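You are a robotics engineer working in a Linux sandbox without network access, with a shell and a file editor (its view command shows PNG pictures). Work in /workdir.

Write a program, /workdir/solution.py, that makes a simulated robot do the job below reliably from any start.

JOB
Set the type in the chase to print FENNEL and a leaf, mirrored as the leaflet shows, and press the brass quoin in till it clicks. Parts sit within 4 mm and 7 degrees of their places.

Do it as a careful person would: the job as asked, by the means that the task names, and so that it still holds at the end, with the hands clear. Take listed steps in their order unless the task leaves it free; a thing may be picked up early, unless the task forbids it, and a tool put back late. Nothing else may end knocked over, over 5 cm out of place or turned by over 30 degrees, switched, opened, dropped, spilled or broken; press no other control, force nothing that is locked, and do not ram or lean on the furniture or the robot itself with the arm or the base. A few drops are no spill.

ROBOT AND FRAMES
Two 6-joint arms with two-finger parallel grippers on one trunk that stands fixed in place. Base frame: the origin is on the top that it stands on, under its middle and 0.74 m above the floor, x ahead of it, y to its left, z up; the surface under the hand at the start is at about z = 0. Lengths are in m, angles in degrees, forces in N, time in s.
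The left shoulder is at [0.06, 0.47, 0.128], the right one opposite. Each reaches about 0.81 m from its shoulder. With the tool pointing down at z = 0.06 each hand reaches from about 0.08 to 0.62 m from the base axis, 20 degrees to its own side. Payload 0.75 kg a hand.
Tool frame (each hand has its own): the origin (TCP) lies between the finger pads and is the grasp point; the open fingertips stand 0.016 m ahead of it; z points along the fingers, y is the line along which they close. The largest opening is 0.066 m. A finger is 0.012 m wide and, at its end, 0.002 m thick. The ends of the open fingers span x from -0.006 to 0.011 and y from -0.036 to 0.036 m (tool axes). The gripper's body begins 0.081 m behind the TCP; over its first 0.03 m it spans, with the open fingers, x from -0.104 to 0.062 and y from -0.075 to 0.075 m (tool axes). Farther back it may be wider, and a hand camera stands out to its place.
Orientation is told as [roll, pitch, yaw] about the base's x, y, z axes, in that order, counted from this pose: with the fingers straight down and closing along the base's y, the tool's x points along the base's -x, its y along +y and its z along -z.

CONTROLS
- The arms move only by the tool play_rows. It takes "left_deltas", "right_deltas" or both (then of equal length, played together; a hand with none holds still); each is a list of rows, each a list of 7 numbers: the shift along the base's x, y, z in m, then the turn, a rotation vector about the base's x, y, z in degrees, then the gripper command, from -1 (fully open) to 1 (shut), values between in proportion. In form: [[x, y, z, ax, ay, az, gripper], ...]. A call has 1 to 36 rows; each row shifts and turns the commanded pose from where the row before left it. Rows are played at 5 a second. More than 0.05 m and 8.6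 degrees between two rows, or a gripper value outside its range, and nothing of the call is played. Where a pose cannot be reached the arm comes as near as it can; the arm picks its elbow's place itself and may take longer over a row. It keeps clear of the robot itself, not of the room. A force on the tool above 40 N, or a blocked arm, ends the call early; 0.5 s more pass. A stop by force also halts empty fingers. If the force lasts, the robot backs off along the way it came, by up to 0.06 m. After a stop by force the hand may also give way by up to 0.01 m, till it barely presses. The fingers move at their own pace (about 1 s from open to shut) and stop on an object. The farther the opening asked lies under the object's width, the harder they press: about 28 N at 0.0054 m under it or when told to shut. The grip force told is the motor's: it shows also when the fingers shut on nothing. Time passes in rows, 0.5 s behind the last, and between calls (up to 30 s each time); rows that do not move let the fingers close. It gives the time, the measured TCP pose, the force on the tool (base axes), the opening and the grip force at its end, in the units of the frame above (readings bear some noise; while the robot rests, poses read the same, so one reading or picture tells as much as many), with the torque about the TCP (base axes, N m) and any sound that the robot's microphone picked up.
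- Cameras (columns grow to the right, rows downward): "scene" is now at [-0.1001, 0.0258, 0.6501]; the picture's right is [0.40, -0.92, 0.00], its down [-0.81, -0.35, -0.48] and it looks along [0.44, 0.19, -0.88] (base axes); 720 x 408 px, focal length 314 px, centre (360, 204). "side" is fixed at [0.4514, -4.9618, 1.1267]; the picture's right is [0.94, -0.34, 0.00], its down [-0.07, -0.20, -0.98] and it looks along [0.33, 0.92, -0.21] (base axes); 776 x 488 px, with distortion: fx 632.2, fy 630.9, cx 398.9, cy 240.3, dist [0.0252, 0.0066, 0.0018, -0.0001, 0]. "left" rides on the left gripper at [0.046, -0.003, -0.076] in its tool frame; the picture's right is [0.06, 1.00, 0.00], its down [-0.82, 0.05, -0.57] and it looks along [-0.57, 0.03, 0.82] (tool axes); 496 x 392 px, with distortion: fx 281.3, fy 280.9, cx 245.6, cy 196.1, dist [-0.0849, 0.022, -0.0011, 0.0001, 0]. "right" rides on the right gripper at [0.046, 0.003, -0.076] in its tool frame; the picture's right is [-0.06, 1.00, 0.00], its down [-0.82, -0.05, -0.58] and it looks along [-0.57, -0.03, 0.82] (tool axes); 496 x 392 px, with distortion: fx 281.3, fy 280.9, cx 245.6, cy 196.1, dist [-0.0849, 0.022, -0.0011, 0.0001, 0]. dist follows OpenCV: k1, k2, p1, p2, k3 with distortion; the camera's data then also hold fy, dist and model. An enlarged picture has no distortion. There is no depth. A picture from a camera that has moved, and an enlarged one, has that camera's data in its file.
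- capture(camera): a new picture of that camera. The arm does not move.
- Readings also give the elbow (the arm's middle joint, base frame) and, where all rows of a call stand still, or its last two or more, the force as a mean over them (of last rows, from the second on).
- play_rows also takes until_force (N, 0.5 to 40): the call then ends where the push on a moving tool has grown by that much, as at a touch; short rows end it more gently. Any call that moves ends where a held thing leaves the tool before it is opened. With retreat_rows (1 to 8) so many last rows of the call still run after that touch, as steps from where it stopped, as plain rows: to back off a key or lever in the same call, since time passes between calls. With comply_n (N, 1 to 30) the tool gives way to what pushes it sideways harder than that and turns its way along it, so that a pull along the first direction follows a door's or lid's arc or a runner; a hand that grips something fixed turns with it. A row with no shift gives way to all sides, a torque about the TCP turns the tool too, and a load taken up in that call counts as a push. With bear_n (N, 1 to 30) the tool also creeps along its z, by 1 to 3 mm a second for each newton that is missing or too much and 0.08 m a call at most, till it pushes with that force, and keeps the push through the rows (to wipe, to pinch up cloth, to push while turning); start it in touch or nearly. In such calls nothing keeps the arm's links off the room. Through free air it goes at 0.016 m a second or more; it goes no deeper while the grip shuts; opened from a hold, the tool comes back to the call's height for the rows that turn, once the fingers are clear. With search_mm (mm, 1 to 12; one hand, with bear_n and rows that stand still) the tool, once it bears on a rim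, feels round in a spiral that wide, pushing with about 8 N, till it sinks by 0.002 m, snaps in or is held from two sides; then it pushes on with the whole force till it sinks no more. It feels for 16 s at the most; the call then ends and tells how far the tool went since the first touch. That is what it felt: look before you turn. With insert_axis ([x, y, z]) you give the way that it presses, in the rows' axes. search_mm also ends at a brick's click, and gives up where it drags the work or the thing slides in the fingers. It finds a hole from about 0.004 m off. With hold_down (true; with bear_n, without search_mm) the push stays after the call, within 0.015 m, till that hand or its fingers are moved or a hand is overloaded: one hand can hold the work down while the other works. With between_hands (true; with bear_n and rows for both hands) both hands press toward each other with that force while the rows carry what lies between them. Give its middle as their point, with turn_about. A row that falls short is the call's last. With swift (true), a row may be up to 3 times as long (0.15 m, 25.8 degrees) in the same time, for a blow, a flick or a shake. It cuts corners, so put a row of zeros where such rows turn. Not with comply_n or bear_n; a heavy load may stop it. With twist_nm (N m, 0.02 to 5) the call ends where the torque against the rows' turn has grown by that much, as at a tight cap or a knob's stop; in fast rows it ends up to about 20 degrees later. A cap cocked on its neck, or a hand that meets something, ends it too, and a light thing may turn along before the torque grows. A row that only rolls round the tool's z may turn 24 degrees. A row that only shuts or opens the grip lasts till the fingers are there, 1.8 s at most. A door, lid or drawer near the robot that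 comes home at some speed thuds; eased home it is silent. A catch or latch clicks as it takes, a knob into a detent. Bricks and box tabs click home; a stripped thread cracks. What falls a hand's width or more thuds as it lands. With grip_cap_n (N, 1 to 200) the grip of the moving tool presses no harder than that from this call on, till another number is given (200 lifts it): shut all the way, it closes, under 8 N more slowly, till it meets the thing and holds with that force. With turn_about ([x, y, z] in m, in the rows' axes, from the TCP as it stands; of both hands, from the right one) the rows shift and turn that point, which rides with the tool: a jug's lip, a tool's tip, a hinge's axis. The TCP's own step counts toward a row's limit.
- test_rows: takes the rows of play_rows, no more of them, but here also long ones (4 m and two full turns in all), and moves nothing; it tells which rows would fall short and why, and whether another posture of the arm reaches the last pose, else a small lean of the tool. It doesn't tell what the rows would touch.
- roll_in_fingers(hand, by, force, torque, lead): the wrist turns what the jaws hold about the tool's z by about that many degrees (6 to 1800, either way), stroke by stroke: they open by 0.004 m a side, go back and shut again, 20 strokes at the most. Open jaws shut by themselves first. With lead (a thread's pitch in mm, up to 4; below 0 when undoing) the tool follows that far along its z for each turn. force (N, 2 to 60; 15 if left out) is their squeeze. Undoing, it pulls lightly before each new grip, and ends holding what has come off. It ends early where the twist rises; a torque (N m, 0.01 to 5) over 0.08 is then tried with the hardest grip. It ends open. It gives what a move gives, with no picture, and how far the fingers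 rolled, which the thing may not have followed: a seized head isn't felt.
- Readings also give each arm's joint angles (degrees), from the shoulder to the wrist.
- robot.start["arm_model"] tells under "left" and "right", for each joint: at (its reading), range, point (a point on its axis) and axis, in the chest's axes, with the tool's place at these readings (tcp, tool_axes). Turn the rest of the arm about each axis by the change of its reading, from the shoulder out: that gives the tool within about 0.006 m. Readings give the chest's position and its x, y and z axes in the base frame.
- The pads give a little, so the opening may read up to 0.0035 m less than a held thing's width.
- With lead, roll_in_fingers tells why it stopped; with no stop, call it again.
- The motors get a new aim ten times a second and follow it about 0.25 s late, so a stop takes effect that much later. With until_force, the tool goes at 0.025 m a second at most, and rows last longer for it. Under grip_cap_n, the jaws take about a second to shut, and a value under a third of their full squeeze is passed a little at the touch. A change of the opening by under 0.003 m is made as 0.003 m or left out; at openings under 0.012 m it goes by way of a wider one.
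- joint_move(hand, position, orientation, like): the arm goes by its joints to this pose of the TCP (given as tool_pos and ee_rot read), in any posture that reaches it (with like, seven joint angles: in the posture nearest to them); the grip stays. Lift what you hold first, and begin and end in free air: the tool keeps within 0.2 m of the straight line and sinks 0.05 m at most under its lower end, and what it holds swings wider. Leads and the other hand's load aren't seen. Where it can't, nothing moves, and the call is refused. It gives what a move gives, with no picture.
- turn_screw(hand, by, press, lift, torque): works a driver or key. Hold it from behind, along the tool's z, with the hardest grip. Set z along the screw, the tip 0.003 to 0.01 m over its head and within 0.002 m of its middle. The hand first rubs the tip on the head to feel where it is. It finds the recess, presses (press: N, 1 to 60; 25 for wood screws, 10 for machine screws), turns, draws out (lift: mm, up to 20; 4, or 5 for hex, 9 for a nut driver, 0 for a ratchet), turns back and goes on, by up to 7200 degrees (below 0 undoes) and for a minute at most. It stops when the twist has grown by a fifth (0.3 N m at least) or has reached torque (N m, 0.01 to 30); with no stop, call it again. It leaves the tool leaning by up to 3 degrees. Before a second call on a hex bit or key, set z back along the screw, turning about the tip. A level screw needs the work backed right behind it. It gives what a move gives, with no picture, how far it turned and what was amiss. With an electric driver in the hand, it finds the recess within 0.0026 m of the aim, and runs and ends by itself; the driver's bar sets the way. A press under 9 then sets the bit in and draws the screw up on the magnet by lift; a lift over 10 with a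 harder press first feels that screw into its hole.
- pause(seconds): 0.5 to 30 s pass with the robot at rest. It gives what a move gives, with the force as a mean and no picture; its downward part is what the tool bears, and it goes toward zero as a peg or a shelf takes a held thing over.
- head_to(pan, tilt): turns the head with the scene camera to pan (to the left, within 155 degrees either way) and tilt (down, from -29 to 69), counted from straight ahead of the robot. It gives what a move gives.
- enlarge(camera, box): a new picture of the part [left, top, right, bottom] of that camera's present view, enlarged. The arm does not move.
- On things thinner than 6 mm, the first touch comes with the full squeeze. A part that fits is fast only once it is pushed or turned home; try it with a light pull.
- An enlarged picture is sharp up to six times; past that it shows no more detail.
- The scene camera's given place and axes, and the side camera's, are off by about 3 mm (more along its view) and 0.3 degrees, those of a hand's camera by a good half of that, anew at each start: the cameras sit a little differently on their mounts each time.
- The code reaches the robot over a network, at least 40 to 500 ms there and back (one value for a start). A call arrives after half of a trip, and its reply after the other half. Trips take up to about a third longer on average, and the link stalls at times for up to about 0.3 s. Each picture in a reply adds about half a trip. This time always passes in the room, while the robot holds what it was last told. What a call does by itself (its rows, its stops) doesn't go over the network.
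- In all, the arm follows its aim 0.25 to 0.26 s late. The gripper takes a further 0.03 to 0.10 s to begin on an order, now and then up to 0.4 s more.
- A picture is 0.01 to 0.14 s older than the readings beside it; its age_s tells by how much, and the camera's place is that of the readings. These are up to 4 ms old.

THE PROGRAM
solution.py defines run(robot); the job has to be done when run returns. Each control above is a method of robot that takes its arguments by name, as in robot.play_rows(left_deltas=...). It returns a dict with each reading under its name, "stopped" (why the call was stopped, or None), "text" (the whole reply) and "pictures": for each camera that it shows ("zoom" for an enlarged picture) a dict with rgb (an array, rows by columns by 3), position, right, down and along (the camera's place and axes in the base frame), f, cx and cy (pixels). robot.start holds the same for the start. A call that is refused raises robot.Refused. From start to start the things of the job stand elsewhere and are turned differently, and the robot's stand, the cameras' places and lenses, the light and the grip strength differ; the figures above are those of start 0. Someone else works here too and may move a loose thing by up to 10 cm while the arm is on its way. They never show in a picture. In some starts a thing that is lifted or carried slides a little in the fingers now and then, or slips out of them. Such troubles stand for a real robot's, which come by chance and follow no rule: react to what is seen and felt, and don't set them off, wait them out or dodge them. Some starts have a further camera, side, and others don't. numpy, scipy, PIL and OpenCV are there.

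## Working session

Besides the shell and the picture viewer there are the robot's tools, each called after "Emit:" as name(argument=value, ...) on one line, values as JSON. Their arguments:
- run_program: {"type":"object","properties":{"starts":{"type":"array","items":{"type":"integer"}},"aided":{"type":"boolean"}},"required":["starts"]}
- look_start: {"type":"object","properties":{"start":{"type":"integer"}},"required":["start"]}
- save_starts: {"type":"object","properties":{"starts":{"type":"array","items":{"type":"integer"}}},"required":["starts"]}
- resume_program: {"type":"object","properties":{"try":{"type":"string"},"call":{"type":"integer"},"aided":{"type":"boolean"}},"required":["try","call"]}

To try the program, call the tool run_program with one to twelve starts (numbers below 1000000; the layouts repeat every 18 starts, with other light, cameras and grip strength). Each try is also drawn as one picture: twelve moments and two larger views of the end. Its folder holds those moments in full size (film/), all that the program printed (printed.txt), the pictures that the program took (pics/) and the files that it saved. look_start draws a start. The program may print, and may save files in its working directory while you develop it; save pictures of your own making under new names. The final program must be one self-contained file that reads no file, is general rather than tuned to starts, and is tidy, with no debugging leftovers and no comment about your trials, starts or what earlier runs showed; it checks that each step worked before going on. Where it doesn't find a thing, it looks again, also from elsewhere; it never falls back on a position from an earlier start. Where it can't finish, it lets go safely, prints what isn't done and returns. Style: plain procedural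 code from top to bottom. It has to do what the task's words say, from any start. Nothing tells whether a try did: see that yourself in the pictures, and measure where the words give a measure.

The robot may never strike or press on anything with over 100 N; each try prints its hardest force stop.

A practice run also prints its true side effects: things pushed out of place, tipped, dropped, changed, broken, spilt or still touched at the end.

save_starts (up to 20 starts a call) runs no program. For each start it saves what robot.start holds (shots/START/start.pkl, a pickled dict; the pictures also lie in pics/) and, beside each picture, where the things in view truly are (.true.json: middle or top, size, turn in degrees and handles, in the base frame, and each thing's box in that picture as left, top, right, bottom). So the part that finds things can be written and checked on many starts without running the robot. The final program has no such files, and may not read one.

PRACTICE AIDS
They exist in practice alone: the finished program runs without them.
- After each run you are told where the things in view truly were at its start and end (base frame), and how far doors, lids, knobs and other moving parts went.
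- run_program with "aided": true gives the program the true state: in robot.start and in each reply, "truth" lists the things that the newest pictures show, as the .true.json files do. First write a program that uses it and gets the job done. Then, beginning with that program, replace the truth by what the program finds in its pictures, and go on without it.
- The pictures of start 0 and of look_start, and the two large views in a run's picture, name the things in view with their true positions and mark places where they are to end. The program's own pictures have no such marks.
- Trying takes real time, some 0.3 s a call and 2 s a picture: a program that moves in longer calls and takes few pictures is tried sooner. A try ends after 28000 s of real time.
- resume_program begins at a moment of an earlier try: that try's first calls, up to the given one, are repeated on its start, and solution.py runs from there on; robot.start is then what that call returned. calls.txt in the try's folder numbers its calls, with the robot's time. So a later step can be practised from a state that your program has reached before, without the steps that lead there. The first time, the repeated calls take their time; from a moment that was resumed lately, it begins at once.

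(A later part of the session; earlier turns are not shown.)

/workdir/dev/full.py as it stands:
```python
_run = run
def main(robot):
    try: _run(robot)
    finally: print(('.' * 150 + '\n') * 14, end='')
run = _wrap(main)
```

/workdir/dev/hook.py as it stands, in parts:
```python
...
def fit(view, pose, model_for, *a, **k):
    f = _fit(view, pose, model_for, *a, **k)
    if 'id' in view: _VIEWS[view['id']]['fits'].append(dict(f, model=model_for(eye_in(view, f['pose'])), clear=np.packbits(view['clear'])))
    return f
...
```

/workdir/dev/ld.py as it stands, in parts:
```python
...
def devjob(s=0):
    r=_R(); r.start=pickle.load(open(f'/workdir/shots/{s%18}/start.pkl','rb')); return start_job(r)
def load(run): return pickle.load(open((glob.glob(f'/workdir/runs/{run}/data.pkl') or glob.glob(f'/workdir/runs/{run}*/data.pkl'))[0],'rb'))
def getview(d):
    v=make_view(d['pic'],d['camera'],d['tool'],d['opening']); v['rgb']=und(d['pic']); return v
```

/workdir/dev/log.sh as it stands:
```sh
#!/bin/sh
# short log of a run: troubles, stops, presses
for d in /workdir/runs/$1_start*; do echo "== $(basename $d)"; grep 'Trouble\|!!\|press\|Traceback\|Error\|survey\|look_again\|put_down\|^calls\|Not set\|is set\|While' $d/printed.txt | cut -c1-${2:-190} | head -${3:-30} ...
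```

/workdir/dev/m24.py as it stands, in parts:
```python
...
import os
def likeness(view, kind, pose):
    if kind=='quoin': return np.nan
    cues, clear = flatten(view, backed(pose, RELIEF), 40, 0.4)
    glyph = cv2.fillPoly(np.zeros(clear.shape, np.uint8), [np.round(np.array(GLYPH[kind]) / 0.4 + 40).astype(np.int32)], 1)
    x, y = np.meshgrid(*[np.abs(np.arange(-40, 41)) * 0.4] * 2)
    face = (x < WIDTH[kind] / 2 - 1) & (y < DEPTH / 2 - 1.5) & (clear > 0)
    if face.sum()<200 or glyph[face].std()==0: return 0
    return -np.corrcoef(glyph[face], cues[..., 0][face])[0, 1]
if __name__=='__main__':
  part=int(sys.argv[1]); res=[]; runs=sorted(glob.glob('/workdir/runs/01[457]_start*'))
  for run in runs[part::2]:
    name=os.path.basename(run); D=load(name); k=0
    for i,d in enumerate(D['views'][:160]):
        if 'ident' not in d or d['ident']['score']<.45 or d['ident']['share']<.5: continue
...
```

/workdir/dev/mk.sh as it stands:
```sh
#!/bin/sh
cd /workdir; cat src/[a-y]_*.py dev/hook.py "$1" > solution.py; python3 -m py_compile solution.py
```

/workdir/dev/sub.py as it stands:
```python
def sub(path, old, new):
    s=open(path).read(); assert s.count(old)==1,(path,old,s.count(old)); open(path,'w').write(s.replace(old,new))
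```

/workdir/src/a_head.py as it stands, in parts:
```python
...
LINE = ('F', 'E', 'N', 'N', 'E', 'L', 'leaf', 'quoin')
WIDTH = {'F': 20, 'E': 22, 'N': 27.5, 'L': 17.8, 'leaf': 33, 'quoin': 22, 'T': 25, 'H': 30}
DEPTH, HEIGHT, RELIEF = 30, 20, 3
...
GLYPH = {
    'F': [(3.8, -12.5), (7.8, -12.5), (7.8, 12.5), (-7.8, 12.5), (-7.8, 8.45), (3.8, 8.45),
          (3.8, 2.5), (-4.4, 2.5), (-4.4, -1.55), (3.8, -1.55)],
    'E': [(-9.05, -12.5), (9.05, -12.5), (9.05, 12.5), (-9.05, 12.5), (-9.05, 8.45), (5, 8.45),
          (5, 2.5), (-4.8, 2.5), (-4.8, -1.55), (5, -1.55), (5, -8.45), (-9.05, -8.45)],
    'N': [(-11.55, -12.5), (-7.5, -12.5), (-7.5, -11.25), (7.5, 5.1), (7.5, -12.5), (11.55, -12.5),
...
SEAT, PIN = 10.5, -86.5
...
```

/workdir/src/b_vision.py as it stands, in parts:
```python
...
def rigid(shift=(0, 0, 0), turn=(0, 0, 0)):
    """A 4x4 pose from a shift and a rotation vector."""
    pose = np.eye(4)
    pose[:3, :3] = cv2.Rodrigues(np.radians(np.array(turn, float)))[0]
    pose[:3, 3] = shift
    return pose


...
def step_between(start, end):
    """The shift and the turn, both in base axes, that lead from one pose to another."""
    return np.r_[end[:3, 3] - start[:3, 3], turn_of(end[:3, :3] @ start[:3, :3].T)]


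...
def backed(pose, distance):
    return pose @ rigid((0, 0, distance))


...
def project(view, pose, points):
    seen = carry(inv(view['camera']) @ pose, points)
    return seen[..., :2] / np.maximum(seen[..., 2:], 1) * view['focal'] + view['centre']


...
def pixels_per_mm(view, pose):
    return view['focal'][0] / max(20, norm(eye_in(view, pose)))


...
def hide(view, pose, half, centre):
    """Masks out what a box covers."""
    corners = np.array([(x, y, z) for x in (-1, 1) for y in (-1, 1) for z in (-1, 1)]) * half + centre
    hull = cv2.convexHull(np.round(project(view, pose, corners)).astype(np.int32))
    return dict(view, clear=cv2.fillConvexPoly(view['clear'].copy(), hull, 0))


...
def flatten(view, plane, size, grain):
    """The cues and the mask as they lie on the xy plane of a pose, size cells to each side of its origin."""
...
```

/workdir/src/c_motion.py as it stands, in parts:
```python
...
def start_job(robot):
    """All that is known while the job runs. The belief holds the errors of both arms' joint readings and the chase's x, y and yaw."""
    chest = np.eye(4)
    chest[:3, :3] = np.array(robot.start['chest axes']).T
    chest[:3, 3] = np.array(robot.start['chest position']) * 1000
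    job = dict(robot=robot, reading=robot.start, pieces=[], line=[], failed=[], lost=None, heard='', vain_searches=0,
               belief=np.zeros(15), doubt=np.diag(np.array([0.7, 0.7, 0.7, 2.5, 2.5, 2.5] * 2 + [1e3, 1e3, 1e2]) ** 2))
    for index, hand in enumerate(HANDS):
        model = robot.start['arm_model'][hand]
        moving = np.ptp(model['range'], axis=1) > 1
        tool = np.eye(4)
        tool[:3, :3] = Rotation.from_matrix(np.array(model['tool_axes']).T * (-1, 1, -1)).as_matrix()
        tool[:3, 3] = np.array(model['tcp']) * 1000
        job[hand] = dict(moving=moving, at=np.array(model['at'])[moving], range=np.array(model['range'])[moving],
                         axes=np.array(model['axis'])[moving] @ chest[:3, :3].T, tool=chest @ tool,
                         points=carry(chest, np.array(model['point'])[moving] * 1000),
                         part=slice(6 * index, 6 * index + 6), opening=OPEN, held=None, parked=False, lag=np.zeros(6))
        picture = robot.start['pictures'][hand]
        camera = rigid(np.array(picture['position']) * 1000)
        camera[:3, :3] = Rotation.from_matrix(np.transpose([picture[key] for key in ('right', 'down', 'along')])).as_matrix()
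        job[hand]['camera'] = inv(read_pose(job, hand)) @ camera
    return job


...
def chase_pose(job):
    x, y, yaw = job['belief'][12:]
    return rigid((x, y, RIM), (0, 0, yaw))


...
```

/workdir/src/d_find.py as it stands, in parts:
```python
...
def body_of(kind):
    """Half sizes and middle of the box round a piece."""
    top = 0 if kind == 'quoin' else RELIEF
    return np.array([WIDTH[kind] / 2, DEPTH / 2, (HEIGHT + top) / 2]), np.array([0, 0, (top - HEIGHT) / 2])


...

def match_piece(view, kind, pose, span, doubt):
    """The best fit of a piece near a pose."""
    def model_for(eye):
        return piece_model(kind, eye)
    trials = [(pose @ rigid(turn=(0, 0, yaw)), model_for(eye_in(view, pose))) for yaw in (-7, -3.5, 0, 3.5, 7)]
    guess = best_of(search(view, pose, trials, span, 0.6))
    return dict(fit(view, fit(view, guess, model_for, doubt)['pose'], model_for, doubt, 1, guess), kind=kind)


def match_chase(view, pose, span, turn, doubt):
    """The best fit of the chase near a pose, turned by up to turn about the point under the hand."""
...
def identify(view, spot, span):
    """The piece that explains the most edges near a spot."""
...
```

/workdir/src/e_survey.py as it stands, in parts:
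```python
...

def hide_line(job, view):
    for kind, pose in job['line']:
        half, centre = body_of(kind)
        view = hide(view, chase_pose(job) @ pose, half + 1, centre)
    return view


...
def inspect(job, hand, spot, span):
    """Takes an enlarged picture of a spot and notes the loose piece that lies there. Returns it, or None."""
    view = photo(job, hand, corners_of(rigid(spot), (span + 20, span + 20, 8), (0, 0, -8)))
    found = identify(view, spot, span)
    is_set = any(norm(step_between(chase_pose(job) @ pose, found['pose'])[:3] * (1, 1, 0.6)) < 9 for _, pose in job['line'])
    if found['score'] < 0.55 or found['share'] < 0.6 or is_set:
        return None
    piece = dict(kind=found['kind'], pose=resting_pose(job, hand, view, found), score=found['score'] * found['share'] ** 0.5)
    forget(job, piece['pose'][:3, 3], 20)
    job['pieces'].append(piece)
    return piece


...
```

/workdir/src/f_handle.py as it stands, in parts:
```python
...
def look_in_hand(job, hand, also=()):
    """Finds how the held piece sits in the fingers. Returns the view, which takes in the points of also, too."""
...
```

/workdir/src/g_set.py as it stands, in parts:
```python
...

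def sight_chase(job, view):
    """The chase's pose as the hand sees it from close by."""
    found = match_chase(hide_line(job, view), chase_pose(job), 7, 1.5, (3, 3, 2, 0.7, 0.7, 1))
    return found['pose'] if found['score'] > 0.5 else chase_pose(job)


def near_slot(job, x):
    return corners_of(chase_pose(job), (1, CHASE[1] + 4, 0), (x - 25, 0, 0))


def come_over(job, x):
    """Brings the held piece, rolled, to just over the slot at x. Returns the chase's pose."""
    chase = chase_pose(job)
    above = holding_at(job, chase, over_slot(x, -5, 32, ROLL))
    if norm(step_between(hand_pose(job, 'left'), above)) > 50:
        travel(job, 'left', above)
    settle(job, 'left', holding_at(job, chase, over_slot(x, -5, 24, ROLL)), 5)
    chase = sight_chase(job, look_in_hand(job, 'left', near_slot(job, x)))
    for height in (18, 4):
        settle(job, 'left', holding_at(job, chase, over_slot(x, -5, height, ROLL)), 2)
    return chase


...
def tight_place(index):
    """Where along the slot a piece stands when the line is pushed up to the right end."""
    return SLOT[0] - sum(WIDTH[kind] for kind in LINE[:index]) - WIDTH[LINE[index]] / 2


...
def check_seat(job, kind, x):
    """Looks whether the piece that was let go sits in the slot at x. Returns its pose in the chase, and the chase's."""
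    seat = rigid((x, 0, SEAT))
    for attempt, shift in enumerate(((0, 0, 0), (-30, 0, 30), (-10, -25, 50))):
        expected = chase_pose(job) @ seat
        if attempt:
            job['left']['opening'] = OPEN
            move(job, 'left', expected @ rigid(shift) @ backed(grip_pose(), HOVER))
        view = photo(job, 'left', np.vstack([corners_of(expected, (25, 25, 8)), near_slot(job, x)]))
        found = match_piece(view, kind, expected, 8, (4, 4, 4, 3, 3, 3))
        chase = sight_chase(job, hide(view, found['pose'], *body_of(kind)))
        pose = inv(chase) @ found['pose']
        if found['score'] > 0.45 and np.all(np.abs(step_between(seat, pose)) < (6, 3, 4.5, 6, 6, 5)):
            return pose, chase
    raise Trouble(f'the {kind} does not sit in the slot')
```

View /tmp/a.png

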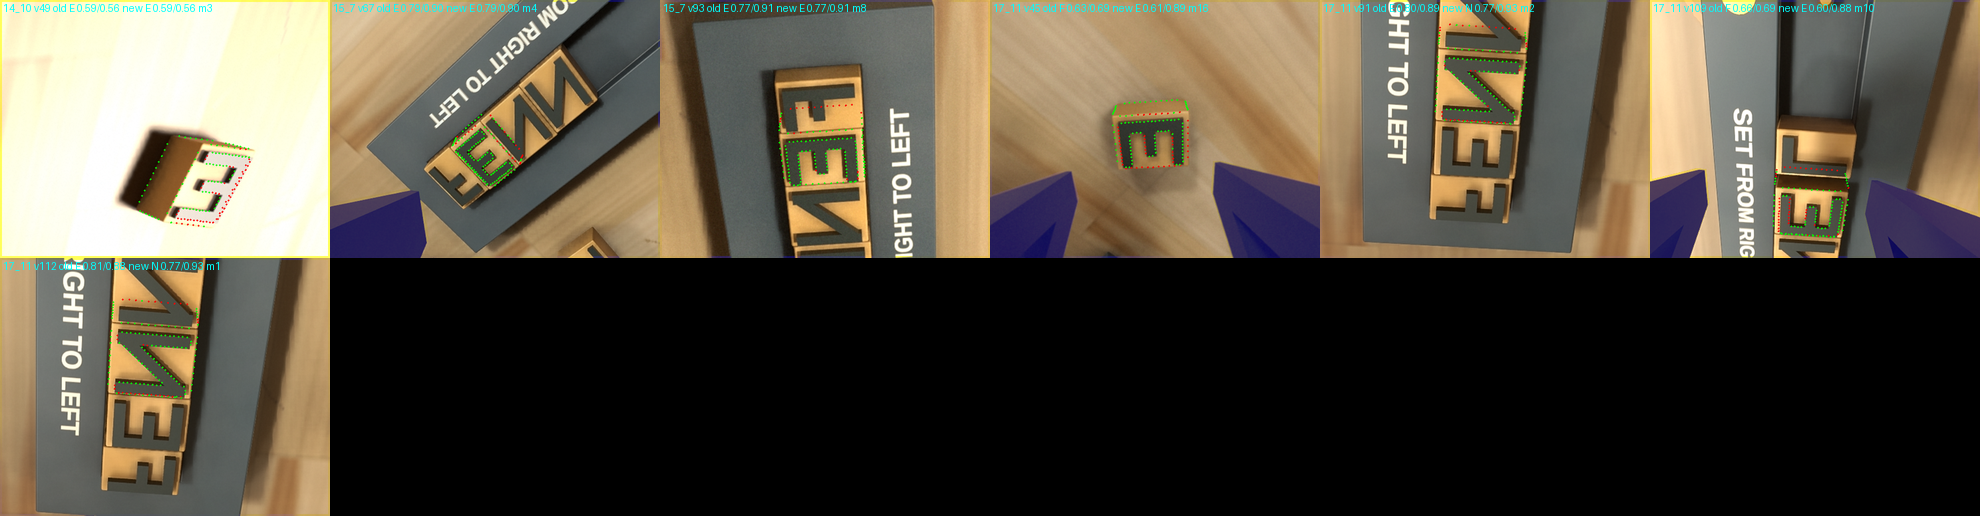

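```bash
cd /workdir && python3 - <<'E'
exec(open('dev/sub.py').read())
sub('src/d_find.py','''def match_piece(view, kind, pose, span, doubt):''','''def likeness(view, kind, pose):
    """How well the cold parts of a block's face match a glyph, from -1 to 1."""
    size, grain = 40, 0.4
    cues, clear = flatten(view, backed(pose, RELIEF), size, grain)
    glyph = cv2.fillPoly(np.zeros_like(clear), [np.round(np.array(GLYPH[kind]) / grain + size).astype(np.int32)], 1)
    x, y = np.meshgrid(*[np.abs(np.arange(-size, size + 1)) * grain] * 2)
    face = (x < WIDTH[kind] / 2 - 1) & (y < DEPTH / 2 - 1.5) & (clear > 0)
    if face.sum() < 200 or glyph[face].std() * cues[face, 0].std() == 0:
        return 0
    return -np.corrcoef(glyph[face], cues[face, 0])[0, 1]


def match_piece(view, kind, pose, span, doubt):''')
sub('src/d_find.py','''    return dict(fit(view, fit(view, guess, model_for, doubt)['pose'], model_for, doubt, 1, guess), kind=kind)
''','''    found = fit(view, fit(view, guess, model_for, doubt)['pose'], model_for, doubt, 1, guess)
    bonus = 0.6 * (likeness(view, kind, found['pose']) - 0.8) if kind in GLYPH else 0
    return dict(found, kind=kind, score=found['score'] + bonus)
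''')
sub('src/e_survey.py','''    found = identify(view, spot, span)
    is_set = any(norm(step_between(chase_pose(job) @ pose, found['pose'])[:3] * (1, 1, 0.6)) < 9 for _, pose in job['line'])
    if found['score'] < 0.55 or found['share'] < 0.6 or is_set:
''','''    found = identify(hide_line(job, view), spot, span)
    apart = [norm(np.diff([project(view, pose, (0, 0, 0)) for pose in (chase_pose(job) @ seat, found['pose'])], axis=0))
             for _, seat in job['line']]
    if found['score'] < 0.55 or found['share'] < 0.6 or min(apart, default=np.inf) < 11 * pixels_per_mm(view, found['pose']):
''')
sub('src/g_set.py','''def sight_chase(job, view):
    """The chase's pose as the hand sees it from close by."""
    found = match_chase(hide_line(job, view), chase_pose(job), 7, 1.5, (3, 3, 2, 0.7, 0.7, 1))
    return found['pose'] if found['score'] > 0.5 else chase_pose(job)
''','''def sight_chase(job, view, span):
    """The chase's pose as the hand sees it from close by, sought within span of how it was seen last."""
    found = match_chase(hide_line(job, view), chase_pose(job) @ job['sighted'], span, 1.5, (span / 3, 3, 2, 0.7, 0.7, 1))
    if found['score'] > 0.5:
        job['sighted'] = inv(chase_pose(job)) @ found['pose']
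    return chase_pose(job) @ job['sighted']
''')
sub('src/g_set.py','''    chase = chase_pose(job)
    above =''','''    chase = chase_pose(job) @ job['sighted']
    above =''')
sub('src/g_set.py',"""    chase = sight_chase(job, look_in_hand(job, 'left', near_slot(job, x)))
""","""    # The held piece hides most of the lettering, so that only the slot's ends tell where along it the hand is.
    chase = sight_chase(job, look_in_hand(job, 'left', near_slot(job, x)), 2.5 if job['line'] else 8)
""")
sub('src/g_set.py',"""        chase = sight_chase(job, hide(view, found['pose'], *body_of(kind)))
""","""        chase = sight_chase(job, hide(view, found['pose'], *body_of(kind)), 8)
""")
sub('src/g_set.py',"""        expected = chase_pose(job) @ seat
""","""        expected = chase_pose(job) @ job['sighted'] @ seat
""")
sub('src/g_set.py',"""            return pose, chase
""","""            return pose, chase
    if found['score'] > 0.6:
        job['pieces'].append(found)
""")
sub('src/c_motion.py',"vain_searches=0,\n","vain_searches=0, sighted=np.eye(4),\n")
print('ok')
E
sh dev/mk.sh dev/full.py && echo built && cat > dev/m26.py <<'E'
exec(open('/workdir/dev/ld.py').read())
D=load('017_start11'); job=devjob(11)
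job['line']=[(k,rigid((tight_place(i),0,SEAT))) for i,k in enumerate(LINE[:5])]
for i in (90,91,92,105,109,124):
    d=D['views'][i]; job['belief']=d['belief']; v=getview(d)
    photo=lambda *a: v
    resting_pose=lambda job,hand,view,found: found['pose']
    p=inspect(job,'left',d['ident']['spot'],d['ident']['span']); print(i,p and (p['kind'],round(p['score'],2),p['pose'][:3,3]))
for i in (83,84,85,86): 
    d=D['views'][i]; job['belief']=d['belief']; v=getview(d)
    if i>84: print(step_between(chase_pose(job),sight_chase(job,hide(v,d['fits'][1]['pose'],*body_of('L')),2.5 if i==85 else 8)))
E
python3 dev/m26.py
```

```text
ok
built
90 ('L', np.float64(0.84), array([277.83, 138.4 ,  31.47]))
91 None
92 None
105 None
109 ('L', np.float64(0.5), array([276.  , 139.24,  35.9 ]))
124 None
[ 0.96 -1.78  0.01 -0.4   0.39 -0.02]
[ 0.99 -1.23 -0.03 -0.4   0.46 -0.1 ]
```

```bash
cd /workdir && python3 - <<'E'
exec(open('dev/sub.py').read())
sub('src/e_survey.py','''def hide_line(job, view):
    for kind, pose in job['line']:
        half, centre = body_of(kind)
        view = hide(view, chase_pose(job) @ pose, half + 1, centre)
    return view
''','''def hide_line(job, view, depth=HEIGHT):
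    """Masks out the pieces that are set, down to depth under their shoulders."""
    for kind, pose in job['line']:
        half = np.array([WIDTH[kind], DEPTH, RELIEF + depth]) / 2 + depth / HEIGHT
        view = hide(view, chase_pose(job) @ job['sighted'] @ pose, half, (0, 0, (RELIEF - depth) / 2))
    return view
''')
sub('src/e_survey.py',"identify(hide_line(job, view), spot, span)","identify(hide_line(job, view, 0), spot, span)")
print('ok')
E
python3 dev/m26.py; sh dev/mk.sh dev/full.py && echo built
```

```text
ok
90 ('L', np.float64(0.84), array([277.76, 138.62,  32.52]))
91 None
92 None
105 ('L', np.float64(0.78), array([273.51, 140.36,  40.34]))
109 None
124 ('L', np.float64(0.79), array([273.4 , 140.16,  40.14]))
[ 0.96 -1.78  0.01 -0.4   0.39 -0.02]
[ 0.99 -1.23 -0.03 -0.4   0.46 -0.1 ]
built
```

Emit:
run_program(starts=[19,21,22,23,27,30,31,33])

```text
start 19: the program ran to its end; ended at 629 s after 331 calls; force stops 0; side effects: none; picture: runs/018_start19/film.png
truly, at the start (base frame, m): leaf ornament block middle [0.323, 0.136, 0.012], turned -175.0 degrees; letter l block middle [0.2, -0.151, 0.012], turned -68.0 degrees; letter e block middle [0.389, 0.042, 0.012], turned -9.0 degrees; letter n block middle [0.352, 0.476, 0.012], turned -135.0 degrees; letter n block middle [0.348, 0.374, 0.012], turned -97.0 degrees; letter e block middle [0.133, -0.008, 0.012], turned -11.0 degrees; letter f block middle [0.205, 0.356, 0.012], turned 74.0 degrees; brass quoin middle [0.273, -0.088, 0.01], turned 142.0 degrees; yard calathea middle [0.623, -0.455, 0.095], turned -111.0 degrees; letter t block middle [0.32, 0.22, 0.012], turned -90.0 degrees; type chase middle [0.225, 0.15, 0.011], turned -90.0 degrees; letter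 h block middle [0.32, 0.08, 0.012], turned -90.0 degrees; leaflet middle [0.618, 0.136, 0.133], turned -89.0 degrees
truly, at the end (base frame, m): leaf ornament block middle [0.225, 0.207, 0.023], turned -90.0 degrees; letter l block middle [0.225, 0.181, 0.023], turned -90.0 degrees; letter e block middle [0.225, 0.161, 0.023], turned -90.0 degrees; letter n block middle [0.225, 0.136, 0.023], turned -90.0 degrees; letter n block middle [0.225, 0.108, 0.023], turned 90.0 degrees; letter e block middle [0.225, 0.083, 0.023], turned -90.0 degrees; letter f block middle [0.225, 0.062, 0.023], turned -90.0 degrees; brass quoin middle [0.225, 0.236, 0.021], turned -90.0 degrees; letter t block middle [0.32, 0.22, 0.012], turned -90.0 degrees; yard calathea middle [0.623, -0.455, 0.095], turned -111.0 degrees; type chase middle [0.225, 0.15, 0.011], turned -90.0 degrees; letter h block middle [0.32, 0.08, 0.012], turned -90.0 degrees
27 None snap
  [328] press 15 [(array([ 0.1,  3.7, 13.4,  2.1,  1.9, -4.8]), [-1.5, 4.5, 14.2]), (array([ 0. ,  3.7, 12.5,  2.1,  1.9, -4.8]), [-2.8, 1.5, 18.6])]
  [330] sight_chase 0.81 [-1.3 -1.   0.6 -0.3  0.3  0. ]
  [330] check_seat quoin v94 0.73 [-87.7  -0.3  14.   -0.1   1.5  -0.1] want -86.5
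The line is set and the quoin has clicked.
......................................................................................................................................................
......................................................................................................................................................
......................................................................................................................................................
......................................................................................................................................................
......................................................................................................................................................
......................................................................................................................................................
......................................................................................................................................................
......................................................................................................................................................
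......................................................................................................................................................
......................................................................................................................................................
......................................................................................................................................................
......................................................................................................................................................
......................................................................................................................................................
......................................................................................................................................................
calls 331 views 95 cpu 31 clock [628.9]

start 21: the program ran to its end; ended at 510 s after 332 calls; force stops 0; side effects: none; picture: runs/018_start21/film.png
truly, at the start (base frame, m): leaf ornament block middle [0.117, 0.076, 0.012], turned -58.0 degrees; letter l block middle [0.148, -0.029, 0.012], turned 27.0 degrees; letter e block middle [0.197, -0.207, 0.012], turned -68.0 degrees; letter n block middle [0.104, 0.151, 0.012], turned -83.0 degrees; letter n block middle [0.336, 0.341, 0.012], turned 2.0 degrees; letter e block middle [0.1, 0.018, 0.012], turned -179.0 degrees; letter f block middle [0.282, 0.276, 0.012], turned -101.0 degrees; brass quoin middle [0.283, -0.125, 0.01], turned -51.0 degrees; letter h block middle [0.37, 0.03, 0.012], turned -90.0 degrees; type chase middle [0.275, 0.1, 0.011], turned -90.0 degrees; letter t block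 middle [0.37, 0.17, 0.012], turned -90.0 degrees; leaflet middle [0.595, 0.181, 0.133], turned -103.0 degrees; yard fern middle [0.68, 0.7, 0.1], turned -178.0 degrees
truly, at the end (base frame, m): leaf ornament block middle [0.276, 0.157, 0.023], turned -90.0 degrees; letter l block middle [0.276, 0.131, 0.023], turned -90.0 degrees; letter e block middle [0.276, 0.033, 0.023], turned -90.0 degrees; letter n block middle [0.275, 0.086, 0.023], turned -90.0 degrees; letter n block middle [0.275, 0.058, 0.023], turned 90.0 degrees; letter e block middle [0.276, 0.111, 0.023], turned -90.0 degrees; letter f block middle [0.275, 0.012, 0.023], turned -90.0 degrees; brass quoin middle [0.275, 0.186, 0.021], turned -90.0 degrees; letter t block middle [0.37, 0.17, 0.012], turned -90.0 degrees; type chase middle [0.275, 0.1, 0.011], turned -90.0 degrees; yard calathea middle [0.673, -0.505, 0.095], turned -111.0 degrees; leaflet middle [0.595, 0.181, 0.133], turned -103.0 degrees
328 None snap
  [329] press 15 [(array([ 7.6,  5.7, 16.2,  3. ,  0.5, -3.4]), [0.7, -1.0, 9.3]), (array([ 7.8,  5.2, 15.1,  3.1,  0.3, -3.2]), [-1.4, 2.0, 17.2])]
  [331] sight_chase 0.85 [ 1.1  1.3 -1.6  0.4  0.  -0.2]
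  [331] check_seat quoin v86 0.76 [-87.4  -0.4  13.1   0.1   2.2  -0.2] want -86.5
The line is set and the quoin has clicked.
......................................................................................................................................................
......................................................................................................................................................
......................................................................................................................................................
......................................................................................................................................................
......................................................................................................................................................
......................................................................................................................................................
......................................................................................................................................................
......................................................................................................................................................
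......................................................................................................................................................
......................................................................................................................................................
......................................................................................................................................................
......................................................................................................................................................
......................................................................................................................................................
......................................................................................................................................................
calls 332 views 87 cpu 28 clock [510.1]

start 22: the program ran to its end; ended at 733 s after 421 calls; force stops 7, the hardest at 46 N; side effects: none; picture: runs/018_start22/film.png
truly, at the start (base frame, m): leaf ornament block middle [0.066, 0.143, 0.012], turned 42.0 degrees; letter l block middle [0.083, 0.053, 0.012], turned 18.0 degrees; letter e block middle [0.273, 0.08, 0.012], turned 108.0 degrees; letter n block middle [0.208, 0.265, 0.012], turned 83.0 degrees; letter n block middle [0.271, 0.217, 0.012], turned 23.0 degrees; letter e block middle [0.18, -0.275, 0.012], turned -75.0 degrees; letter f block middle [0.154, 0.262, 0.012], turned 57.0 degrees; brass quoin middle [0.035, -0.096, 0.01], turned 37.0 degrees; yard calathea middle [0.573, -0.505, 0.095], turned -111.0 degrees; leaflet middle [0.514, 0.141, 0.133], turned -106.0 degrees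; letter t block middle [0.27, 0.17, 0.012], turned -90.0 degrees; yard fern middle [0.58, 0.7, 0.1], turned -178.0 degrees
truly, at the end (base frame, m): leaf ornament block middle [0.175, 0.156, 0.023], turned -90.0 degrees; letter l block middle [0.175, 0.131, 0.023], turned -90.0 degrees; letter e block middle [0.175, 0.111, 0.023], turned -90.0 degrees; letter n block middle [0.175, 0.058, 0.023], turned -90.0 degrees; letter n block middle [0.175, 0.086, 0.023], turned -90.0 degrees; letter e block middle [0.175, 0.033, 0.023], turned -90.0 degrees; letter f block middle [0.175, 0.012, 0.023], turned -90.0 degrees; brass quoin middle [0.175, 0.186, 0.021], turned 90.0 degrees; yard calathea middle [0.573, -0.505, 0.095], turned -111.0 degrees; letter t block middle [0.27, 0.17, 0.012], turned -90.0 degrees; yard fern middle [0.58, 0.7, 0.1], turned -178.0 degrees; leaflet middle [0.514, 0.141, 0.133], turned -106.0 degrees; type chase middle [0.175, 0.1, 0.011], turned -90.0 degrees
 None snap
  [418] press 22 [(array([ 7.2, -4.4, 14.1, -2.4, -0.8,  0.7]), [-1.7, 1.9, 17.7]), (array([ 6.7, -4.6, 13.3, -2.5, -1. ,  0.9]), [-4.1, 5.0, 24.9])]
  [420] sight_chase 0.86 [ 0.3 -0.2 -0.1  0.1  0.4 -0. ]
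  [420] check_seat quoin v117 0.72 [-87.4  -0.4  13.1  -0.5   0.6   0. ] want -86.5
The line is set and the quoin has clicked.
......................................................................................................................................................
......................................................................................................................................................
......................................................................................................................................................
......................................................................................................................................................
......................................................................................................................................................
......................................................................................................................................................
......................................................................................................................................................
......................................................................................................................................................
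......................................................................................................................................................
......................................................................................................................................................
......................................................................................................................................................
......................................................................................................................................................
......................................................................................................................................................
......................................................................................................................................................
calls 421 views 118 cpu 40 clock [733.0]

start 23: the program ran to its end; ended at 680 s after 357 calls; force stops 0; side effects: none; picture: runs/018_start23/film.png
truly, at the start (base frame, m): leaf ornament block middle [0.429, 0.054, 0.012], turned -126.0 degrees; letter l block middle [0.093, 0.032, 0.012], turned -1.0 degrees; letter e block middle [0.245, -0.188, 0.012], turned -85.0 degrees; letter n block middle [0.125, 0.288, 0.012], turned 101.0 degrees; letter n block middle [0.475, 0.351, 0.012], turned -81.0 degrees; letter e block middle [0.146, -0.215, 0.012], turned 145.0 degrees; letter f block middle [0.187, 0.147, 0.012], turned 103.0 degrees; brass quoin middle [0.32, -0.123, 0.01], turned -67.0 degrees; letter h block middle [0.37, 0.03, 0.012], turned -90.0 degrees; type chase middle [0.275, 0.1, 0.011], turned -90.0 degrees; letter t block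 middle [0.37, 0.17, 0.012], turned -90.0 degrees; leaflet middle [0.632, 0.109, 0.133], turned -91.0 degrees
truly, at the end (base frame, m): leaf ornament block middle [0.276, 0.157, 0.023], turned -90.0 degrees; letter l block middle [0.275, 0.131, 0.023], turned -90.0 degrees; letter e block middle [0.275, 0.033, 0.023], turned -90.0 degrees; letter n block middle [0.275, 0.086, 0.023], turned 90.0 degrees; letter n block middle [0.275, 0.058, 0.023], turned 90.0 degrees; letter e block middle [0.275, 0.111, 0.023], turned -90.0 degrees; letter f block middle [0.276, 0.012, 0.023], turned -90.0 degrees; brass quoin middle [0.275, 0.186, 0.021], turned -90.0 degrees; letter t block middle [0.37, 0.17, 0.012], turned -90.0 degrees; type chase middle [0.275, 0.1, 0.011], turned -90.0 degrees; yard calathea middle [0.673, -0.505, 0.095], turned -111.0 degrees
3 None snap
  [354] press 15 [(array([-7.3, -2.3, 14.4, -0.2,  2.3, -0.4]), [-1.2, 3.1, 13.1]), (array([-7.1, -2.1, 13.2, -0.1,  2.3, -0.5]), [-3.0, 2.5, 21.5])]
  [356] sight_chase 0.80 [-1.   0.2  0.8 -0.2 -0.1  0. ]
  [356] check_seat quoin v99 0.75 [-87.7  -0.1  13.9  -0.6   0.7   0. ] want -86.5
The line is set and the quoin has clicked.
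......................................................................................................................................................
......................................................................................................................................................
......................................................................................................................................................
......................................................................................................................................................
......................................................................................................................................................
......................................................................................................................................................
......................................................................................................................................................
......................................................................................................................................................
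......................................................................................................................................................
......................................................................................................................................................
......................................................................................................................................................
......................................................................................................................................................
......................................................................................................................................................
......................................................................................................................................................
calls 357 views 100 cpu 35 clock [679.3]

start 27: the program ran to its end; ended at 548 s after 384 calls; force stops 0; side effects: none; picture: runs/018_start27/film.png
truly, at the start (base frame, m): leaf ornament block middle [0.28, 0.376, 0.012], turned -14.0 degrees; letter l block middle [0.306, -0.149, 0.012], turned -2.0 degrees; letter e block middle [0.317, -0.085, 0.012], turned -69.0 degrees; letter n block middle [0.203, 0.495, 0.012], turned -52.0 degrees; letter n block middle [0.196, 0.358, 0.012], turned -3.0 degrees; letter e block middle [0.143, 0.006, 0.012], turned 163.0 degrees; letter f block middle [0.117, 0.297, 0.012], turned 140.0 degrees; brass quoin middle [0.152, -0.151, 0.01], turned 131.0 degrees; yard calathea middle [0.623, -0.455, 0.095], turned -111.0 degrees; letter t block middle [0.32, 0.22, 0.012], turned -90.0 degrees; leaflet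 middle [0.533, 0.178, 0.133], turned -101.0 degrees; type chase middle [0.225, 0.15, 0.011], turned -90.0 degrees; letter h block middle [0.32, 0.08, 0.012], turned -90.0 degrees
truly, at the end (base frame, m): leaf ornament block middle [0.226, 0.207, 0.023], turned -90.0 degrees; letter l block middle [0.225, 0.181, 0.023], turned -90.0 degrees; letter e block middle [0.226, 0.083, 0.023], turned -90.0 degrees; letter n block middle [0.225, 0.136, 0.023], turned 90.0 degrees; letter n block middle [0.226, 0.108, 0.023], turned -90.0 degrees; letter e block middle [0.226, 0.161, 0.023], turned -90.0 degrees; letter f block middle [0.225, 0.062, 0.023], turned -90.0 degrees; brass quoin middle [0.225, 0.236, 0.021], turned -91.0 degrees; letter t block middle [0.32, 0.22, 0.012], turned -90.0 degrees; yard calathea middle [0.623, -0.455, 0.095], turned -111.0 degrees; type chase middle [0.225, 0.15, 0.011], turned -90.0 degrees; leaflet middle [0.533, 0.178, 0.133], turned -101.0 degrees; letter h block middle [0.32, 0.08, 0.012], turned -90.0 degrees
ress 15 [(array([-1.2,  1.7, 14.6,  1.5,  1.6, -2.8]), [-5.2, 6.3, 23.5]), (array([-1.2,  1.7, 14.6,  1.5,  1.6, -2.8]), [-5.7, 5.7, 23.4])]
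   !! 382 None snap
  [383] sight_chase 0.81 [ 1.2 -1.4  1.  -0.1  0.5 -0. ]
  [383] check_seat quoin v111 0.78 [-86.8  -0.6  11.1  -0.8  -0.2  -1.6] want -86.5
The line is set and the quoin has clicked.
......................................................................................................................................................
......................................................................................................................................................
......................................................................................................................................................
......................................................................................................................................................
......................................................................................................................................................
......................................................................................................................................................
......................................................................................................................................................
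......................................................................................................................................................
......................................................................................................................................................
......................................................................................................................................................
......................................................................................................................................................
......................................................................................................................................................
......................................................................................................................................................
......................................................................................................................................................
calls 384 views 112 cpu 39 clock [548.2]

start 30: the program ran to its end; ended at 529 s after 357 calls; force stops 0; side effects: none; picture: runs/018_start30/film.png
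truly, at the start (base frame, m): leaf ornament block middle [0.156, 0.023, 0.012], turned -79.0 degrees; letter l block middle [0.431, 0.02, 0.012], turned 137.0 degrees; letter e block middle [0.182, 0.273, 0.012], turned -43.0 degrees; letter n block middle [0.292, 0.419, 0.012], turned 104.0 degrees; letter n block middle [0.452, 0.352, 0.012], turned 134.0 degrees; letter e block middle [0.332, -0.079, 0.012], turned 87.0 degrees; letter f block middle [0.193, 0.203, 0.012], turned 69.0 degrees; brass quoin middle [0.446, -0.037, 0.01], turned 76.0 degrees; letter t block middle [0.37, 0.22, 0.012], turned -90.0 degrees; yard calathea middle [0.673, -0.455, 0.095], turned -111.0 degrees; type chase middle [0.275, 0.15, 0.011], turned -90.0 degrees; letter h block middle [0.37, 0.08, 0.012], turned -90.0 degrees; leaflet middle [0.644, 0.16, 0.133], turned -88.0 degrees
truly, at the end (base frame, m): leaf ornament block middle [0.276, 0.207, 0.023], turned -90.0 degrees; letter l block middle [0.275, 0.181, 0.023], turned -90.0 degrees; letter e block middle [0.275, 0.083, 0.023], turned -90.0 degrees; letter n block middle [0.275, 0.108, 0.023], turned -90.0 degrees; letter n block middle [0.275, 0.136, 0.023], turned -90.0 degrees; letter e block middle [0.275, 0.161, 0.023], turned -90.0 degrees; letter f block middle [0.275, 0.062, 0.023], turned -90.0 degrees; brass quoin middle [0.275, 0.237, 0.021], turned -90.0 degrees; letter t block middle [0.37, 0.22, 0.012], turned -90.0 degrees; type chase middle [0.275, 0.15, 0.011], turned -90.0 degrees; yard calathea middle [0.673, -0.455, 0.095], turned -111.0 degrees; letter h block middle [0.37, 0.08, 0.012], turned -90.0 degrees
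53 None snap
  [354] press 15 [(array([ 5. , -0.8, 14.8, -0.1, -0.2,  2.7]), [0.8, 1.3, 11.0]), (array([ 5.3, -0.4, 13.4,  0.2, -0.5,  2.6]), [0.8, 0.0, 19.5])]
  [356] sight_chase 0.86 [ 0.5  0.6  0.5  0.1 -0.3 -0.2]
  [356] check_seat quoin v108 0.78 [-87.4  -0.1  13.1  -0.4   1.2  -0.2] want -86.5
The line is set and the quoin has clicked.
......................................................................................................................................................
......................................................................................................................................................
......................................................................................................................................................
......................................................................................................................................................
......................................................................................................................................................
......................................................................................................................................................
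......................................................................................................................................................
......................................................................................................................................................
......................................................................................................................................................
......................................................................................................................................................
......................................................................................................................................................
......................................................................................................................................................
......................................................................................................................................................
......................................................................................................................................................
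calls 357 views 109 cpu 38 clock [528.6]

start 31: the program ran to its end; ended at 513 s after 337 calls; force stops 0; side effects: none; picture: runs/018_start31/film.png
truly, at the start (base frame, m): leaf ornament block middle [0.21, 0.238, 0.012], turned -128.0 degrees; letter l block middle [0.125, -0.084, 0.012], turned -145.0 degrees; letter e block middle [0.319, -0.078, 0.012], turned -59.0 degrees; letter n block middle [0.079, 0.293, 0.012], turned 71.0 degrees; letter n block middle [0.387, 0.268, 0.012], turned 6.0 degrees; letter e block middle [0.093, -0.034, 0.012], turned 86.0 degrees; letter f block middle [0.236, 0.322, 0.012], turned -169.0 degrees; brass quoin middle [0.155, -0.281, 0.01], turned 164.0 degrees; yard calathea middle [0.623, -0.555, 0.095], turned -111.0 degrees; letter t block middle [0.32, 0.12, 0.012], turned -90.0 degrees; leaflet middle [0.573, 0.142, 0.133], turned -81.0 degrees
truly, at the end (base frame, m): leaf ornament block middle [0.226, 0.107, 0.023], turned -90.0 degrees; letter l block middle [0.225, 0.081, 0.023], turned -90.0 degrees; letter e block middle [0.225, -0.017, 0.023], turned -90.0 degrees; letter n block middle [0.225, 0.036, 0.023], turned 90.0 degrees; letter n block middle [0.225, 0.008, 0.023], turned 90.0 degrees; letter e block middle [0.225, 0.061, 0.023], turned -90.0 degrees; letter f block middle [0.225, -0.038, 0.023], turned -90.0 degrees; brass quoin middle [0.225, 0.137, 0.021], turned -90.0 degrees; yard calathea middle [0.623, -0.555, 0.095], turned -111.0 degrees; letter t block middle [0.32, 0.12, 0.012], turned -90.0 degrees; yard fern middle [0.63, 0.65, 0.1], turned -178.0 degrees; leaflet middle [0.573, 0.142, 0.133], turned -81.0 degrees
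3 None snap
  [334] press 15 [(array([ 3.1,  2.8, 13.5, -0.2,  0.1,  1.1]), [3.3, -4.3, 12.4]), (array([ 3.2,  2.8, 12.4, -0.1, -0.1,  1.2]), [0.9, 1.1, 19.3])]
  [336] sight_chase 0.84 [ 1.4  0.1  1.2 -0.1  0.5  0.2]
  [336] check_seat quoin v109 0.71 [-87.3  -0.4  12.9  -0.3   0.4  -0.6] want -86.5
The line is set and the quoin has clicked.
......................................................................................................................................................
......................................................................................................................................................
......................................................................................................................................................
......................................................................................................................................................
......................................................................................................................................................
......................................................................................................................................................
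......................................................................................................................................................
......................................................................................................................................................
......................................................................................................................................................
......................................................................................................................................................
......................................................................................................................................................
......................................................................................................................................................
......................................................................................................................................................
......................................................................................................................................................
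calls 337 views 110 cpu 39 clock [512.9]

start 33: the program ran to its end; ended at 518 s after 336 calls; force stops 0; side effects: none; picture: runs/018_start33/film.png
truly, at the start (base frame, m): leaf ornament block middle [0.101, 0.086, 0.012], turned 121.0 degrees; letter l block middle [0.25, -0.202, 0.012], turned 84.0 degrees; letter e block middle [0.234, -0.354, 0.012], turned 21.0 degrees; letter n block middle [0.273, 0.207, 0.012], turned -84.0 degrees; letter n block middle [0.036, 0.256, 0.012], turned 172.0 degrees; letter e block middle [0.028, -0.094, 0.012], turned -173.0 degrees; letter f block middle [0.374, 0.026, 0.012], turned 80.0 degrees; brass quoin middle [0.427, -0.011, 0.01], turned -125.0 degrees; letter h block middle [0.32, -0.02, 0.012], turned -90.0 degrees; letter t block middle [0.32, 0.12, 0.012], turned -90.0 degrees; leaflet middle [0.569, 0.139, 0.133], turned -92.0 degrees; type chase middle [0.225, 0.05, 0.011], turned -90.0 degrees
truly, at the end (base frame, m): leaf ornament block middle [0.225, 0.107, 0.023], turned -90.0 degrees; letter l block middle [0.225, 0.081, 0.023], turned -90.0 degrees; letter e block middle [0.225, -0.017, 0.023], turned -90.0 degrees; letter n block middle [0.225, 0.008, 0.023], turned 90.0 degrees; letter n block middle [0.225, 0.036, 0.023], turned -90.0 degrees; letter e block middle [0.225, 0.061, 0.023], turned -90.0 degrees; letter f block middle [0.225, -0.038, 0.023], turned -90.0 degrees; brass quoin middle [0.225, 0.136, 0.021], turned -90.0 degrees; yard calathea middle [0.623, -0.555, 0.095], turned -111.0 degrees; letter t block middle [0.32, 0.12, 0.012], turned -90.0 degrees; yard fern middle [0.63, 0.65, 0.1], turned -178.0 degrees; leaflet middle [0.569, 0.139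, 0.133], turned -92.0 degrees
32 None snap
  [333] press 15 [(array([ 6.1, -3.9, 13.4, -0.6, -0.4,  1.9]), [0.6, -0.2, 8.2]), (array([ 6.3, -4. , 12. , -0.4, -1. ,  1.9]), [0.1, 0.2, 19.9])]
  [335] sight_chase 0.80 [-1.9  1.1  1.3 -0.   0.4  0.1]
  [335] check_seat quoin v100 0.74 [-87.5  -0.2  13.4   0.2   2.9  -0.1] want -86.5
The line is set and the quoin has clicked.
......................................................................................................................................................
......................................................................................................................................................
......................................................................................................................................................
......................................................................................................................................................
......................................................................................................................................................
......................................................................................................................................................
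......................................................................................................................................................
......................................................................................................................................................
......................................................................................................................................................
......................................................................................................................................................
......................................................................................................................................................
......................................................................................................................................................
......................................................................................................................................................
......................................................................................................................................................
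calls 336 views 101 cpu 36 clock [518.1]
```

```bash
cd /workdir; dev/log.sh 018 150 30 | grep -v 'survey\|put_down\|is set\|^calls\|press 15'; echo; tail -32 runs/018_start27/printed.txt | grep -v '^\.\.' | cut -c1-170; grep -n 'Trouble' -B7 runs/018_start22/printed.txt | head -70 | cut -c1-150
```

```text
== 018_start19
   !! 327 None snap
== 018_start21
Trouble: the E did not drop into the slot.
   !! 328 None snap
== 018_start22
   !! 307 stopped in row 6 (left hand): the force on the tool passed its limit at 40 N (the readings are from after the stop); the commanded pose is n
Trouble: the quoin did not go onto its pin.
   !! 313 stopped in row 13 (left hand): the force on the tool passed its limit at 40 N (the readings are from after the stop); the commanded pose is 
Trouble: the quoin did not go onto its pin.
   !! 322 stopped in row 12 (left hand): the force on the tool passed its limit at 46 N (the readings are from after the stop); the commanded pose is 
Trouble: the quoin did not go onto its pin.
   !! 330 stopped in row 13 (left hand): the force on the tool passed its limit at 40 N (the readings are from after the stop); the commanded pose is 
Trouble: the quoin did not go onto its pin.
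Trouble: the quoin did not go onto its pin.
Trouble: the quoin did not go onto its pin.
   !! 351 stopped in row 24 (left hand): the force on the tool passed its limit at 40 N (the readings are from after the stop); the commanded pose is 
Trouble: the quoin did not go onto its pin.
   !! 358 stopped in row 12 (left hand): the force on the tool passed its limit at 40 N (the readings are from after the stop); the commanded pose is 
Trouble: the quoin did not go onto its pin.
   !! 365 stopped in row 11 (left hand): the force on the tool passed its limit at 40 N (the readings are from after the stop); the commanded pose is 
Trouble: the quoin did not go onto its pin.
Trouble: the quoin did not go onto its pin.
   !! 417 None snap
  [418] press 22 [(array([ 7.2, -4.4, 14.1, -2.4, -0.8,  0.7]), [-1.7, 1.9, 17.7]), (array([ 6.7, -4.6, 13.3, -2.5, -1. ,  0.9]), [-4.1, 5.0, 24.9])]
== 018_start23
   !! 301 stopped in row 4 (right hand): the held thing left the tool; the commanded pose is now the measured one None
Trouble: the quoin slipped out of the right hand.
  [308] look_again quoin 
   !! 353 None snap
== 018_start27
   !! 379 None snap
   !! 381 None pop
   !! 382 None snap
== 018_start30
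Trouble: the F does not lie where it did.
  [60] look_again F 
   !! 289 stopped in row 4 (right hand): the held thing left the tool; the commanded pose is now the measured one None
Trouble: the quoin slipped out of the right hand.
  [305] look_again quoin 
   !! 353 None snap
== 018_start31
Trouble: the N does not lie where it did.
  [148] look_again N 
   !! 333 None snap
== 018_start33
Trouble: the E does not lie where it did.
  [99] look_again E 
   !! 332 None snap

  [355] plan_grip quoin left q2 lean 0 at [146. -35. 135.]
   v106 ident quoin 0.89 1.00 [148.7 -39.6  19.   -0.5  -0.1 135.3] off 5
   v107 ident quoin 0.94 1.00 [148.3 -39.5  19.2   0.2  -0.6 135.3] off 0
  [365] look_in_hand left v108 0.95 [-5.9  0.3 -7.8  0.1  0.6 -0.1]
  [365] pick quoin 
  [368] look_in_hand left v109 0.90 [-5.7  0.3 -8.1  0.4  1.6  0.3]
  [368] sight_chase 0.57 [ 1.5 -0.5  1.9 -0.5  0.6  0.2]
  [371] push [-85.8   0.1  10.1   0.3  -0.9   0.1] F [-2.1, 1.2, 16.9]
  [375] sight_chase 0.81 [ 1.2 -1.3  1.3 -0.2  0.4 -0. ]
  [375] check_seat quoin v110 0.74 [-86.1  -0.4  11.2   2.3  -0.3  -0.7] want -86.5
   !! 379 None snap
   !! 381 None pop
  [381] press 15 [(array([-1.2,  1.7, 14.6,  1.5,  1.6, -2.8]), [-5.2, 6.3, 23.5]), (array([-1.2,  1.7, 14.6,  1.5,  1.6, -2.8]), [-5.7, 5.7, 23.4])]
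   !! 382 None snap
  [383] sight_chase 0.81 [ 1.2 -1.4  1.  -0.1  0.5 -0. ]
  [383] check_seat quoin v111 0.78 [-86.8  -0.6  11.1  -0.8  -0.2  -1.6] want -86.5
The line is set and the quoin has clicked.
calls 384 views 112 cpu 39 clock [548.2]
137-   v98 ident quoin 0.88 1.00 [135.2 -67.3  19.5  -0.7  -0.   44.8] off 1
138-  [298] look_in_hand left v99 0.93 [-6.   0.2 -9.9  0.1  0.8  0.2]
139-  [298] pick quoin 
140-  [301] look_in_hand left v100 0.66 [-9.1 -2.3 -9.5 -0.3 -1.9  0. ]
141-  [301] sight_chase 0.77 [ 0.4 -0.7  0.9 -0.1  0.5  0. ]
142-   !! 307 stopped in row 6 (left hand): the force on the tool passed its limit at 40 N (the readings are from after the stop); the commanded pose 
143-  [307] push [-87.8   0.5  28.4  -9.9   0.6   1.1] F [2.3, -3.4, 5.8]
144:Trouble: the quoin did not go onto its pin.
145-  [310] look_in_hand left v101 0.55 [ -9.2   0.7 -10.8  -0.2  -2.5  -0.2]
146-  [310] sight_chase 0.69 [ 0.7 -0.   1.1 -0.4  0.8  0.1]
147-   !! 313 stopped in row 13 (left hand): the force on the tool passed its limit at 40 N (the readings are from after the stop); the commanded pose
148-  [313] push [-87.4   0.8  26.8 -10.3   0.3  -0.2] F [4.0, -4.0, 6.4]
149:Trouble: the quoin did not go onto its pin.
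150-  [316] look_in_hand left v102 0.63 [ -8.3   0.6 -12.7  -0.2  -1.2  -0.3]
151-  [316] sight_chase 0.72 [ 0.8 -0.1  0.9 -0.4  0.8  0.1]
152-   !! 322 stopped in row 12 (left hand): the force on the tool passed its limit at 46 N (the readings are from after the stop); the commanded pose
153-  [322] push [-83.7   1.1  26.1 -10.6   0.    0.4] F [1.0, -2.3, 4.3]
154:Trouble: the quoin did not go onto its pin.
155-  [325] look_in_hand left v103 0.67 [ -8.    0.3 -13.6  -0.1  -2.7  -0.2]
156-  [325] sight_chase 0.70 [ 0.6 -0.2  0.9 -0.4  0.9 -0. ]
157-   !! 330 stopped in row 13 (left hand): the force on the tool passed its limit at 40 N (the readings are from after the stop); the commanded pose
158-  [330] push [-88.3   1.4  22.3 -10.6   0.8   0.3] F [4.9, -2.6, 3.1]
159:Trouble: the quoin did not go onto its pin.
160-  [333] look_in_hand left v104 0.66 [ -7.7   0.2 -14.3  -0.1  -5.5  -0.2]
161-  [333] sight_chase 0.69 [ 0.6 -0.2  1.2 -0.4  0.8 -0. ]
162-  [337] push [-85.7   6.8  22.1   1.3  -1.7  -0.2] F [0.5, 15.7, 31.3]
163:Trouble: the quoin did not go onto its pin.
164-  [340] look_in_hand left v105 0.62 [ -8.    0.2 -13.6  -0.   -4.7  -0.3]
165-  [340] sight_chase 0.70 [ 0.4 -0.   0.8 -0.4  0.9 -0. ]
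166-  [344] push [-86.3   3.8  22.1   1.   -1.7   0. ] F [-4.6, 23.7, 32.1]
167:Trouble: the quoin did not go onto its pin.
168-  [347] look_in_hand left v106 0.64 [ -9.4   0.7 -14.3  -0.4  -8.5  -0.5]
169-  [347] sight_chase 0.79 [ 0.1  0.   0.9 -0.3  0.8  0. ]
170-   !! 351 stopped in row 24 (left hand): the force on the tool passed its limit at 40 N (the readings are from after the stop); the commanded pose
171-  [351] push [-87.2   2.2  22.7   1.4  -1.8  -0.6] F [1.9, -3.9, 6.3]
172:Trouble: the quoin did not go onto its pin.
173-  [354] look_in_hand left v107 0.62 [-10.6   0.9 -12.9  -0.1  -7.1  -0.2]
174-  [354] sight_chase 0.83 [ 0.3 -0.2  0.6 -0.3  0.8  0.1]
175-   !! 358 stopped in row 12 (left hand): the force on the tool passed its limit at 40 N (the readings are from after the stop); the commanded pose
176-  [358] push [-86.9   0.1  27.2 -10.4   0.1   0.2] F [2.8, -2.2, 5.5]
177:Trouble: the quoin did not go onto its pin.
178-  [361] look_in_hand left v108 0.55 [-10.5  -2.7 -13.4   0.1  -7.3  -0.1]
179-  [361] sight_chase 0.83 [ 0.5 -0.5  0.3  0.1  0.8 -0. ]
180-   !! 365 stopped in row 11 (left hand): the force on the tool passed its limit at 40 N (the readings are from after the stop); the commanded pose
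181-  [365] push [-86.4   0.1  27.5 -10.    0.    0.5] F [2.6, -3.0, 6.1]
182:Trouble: the quoin did not go onto its pin.
183-  [368] look_in_hand left v109 0.61 [-10.    0.2 -14.4   0.2  -9.1  -0.1]
184-  [368] sight_chase 0.73 [ 0.4 -0.4  0.4 -0.   0.8  0. ]
185-  [372] push [-87.3   5.7  23.    1.8  -1.8  -0.5] F [-2.2, 23.3, 31.7]
186:Trouble: the quoin did not go onto its pin.
```

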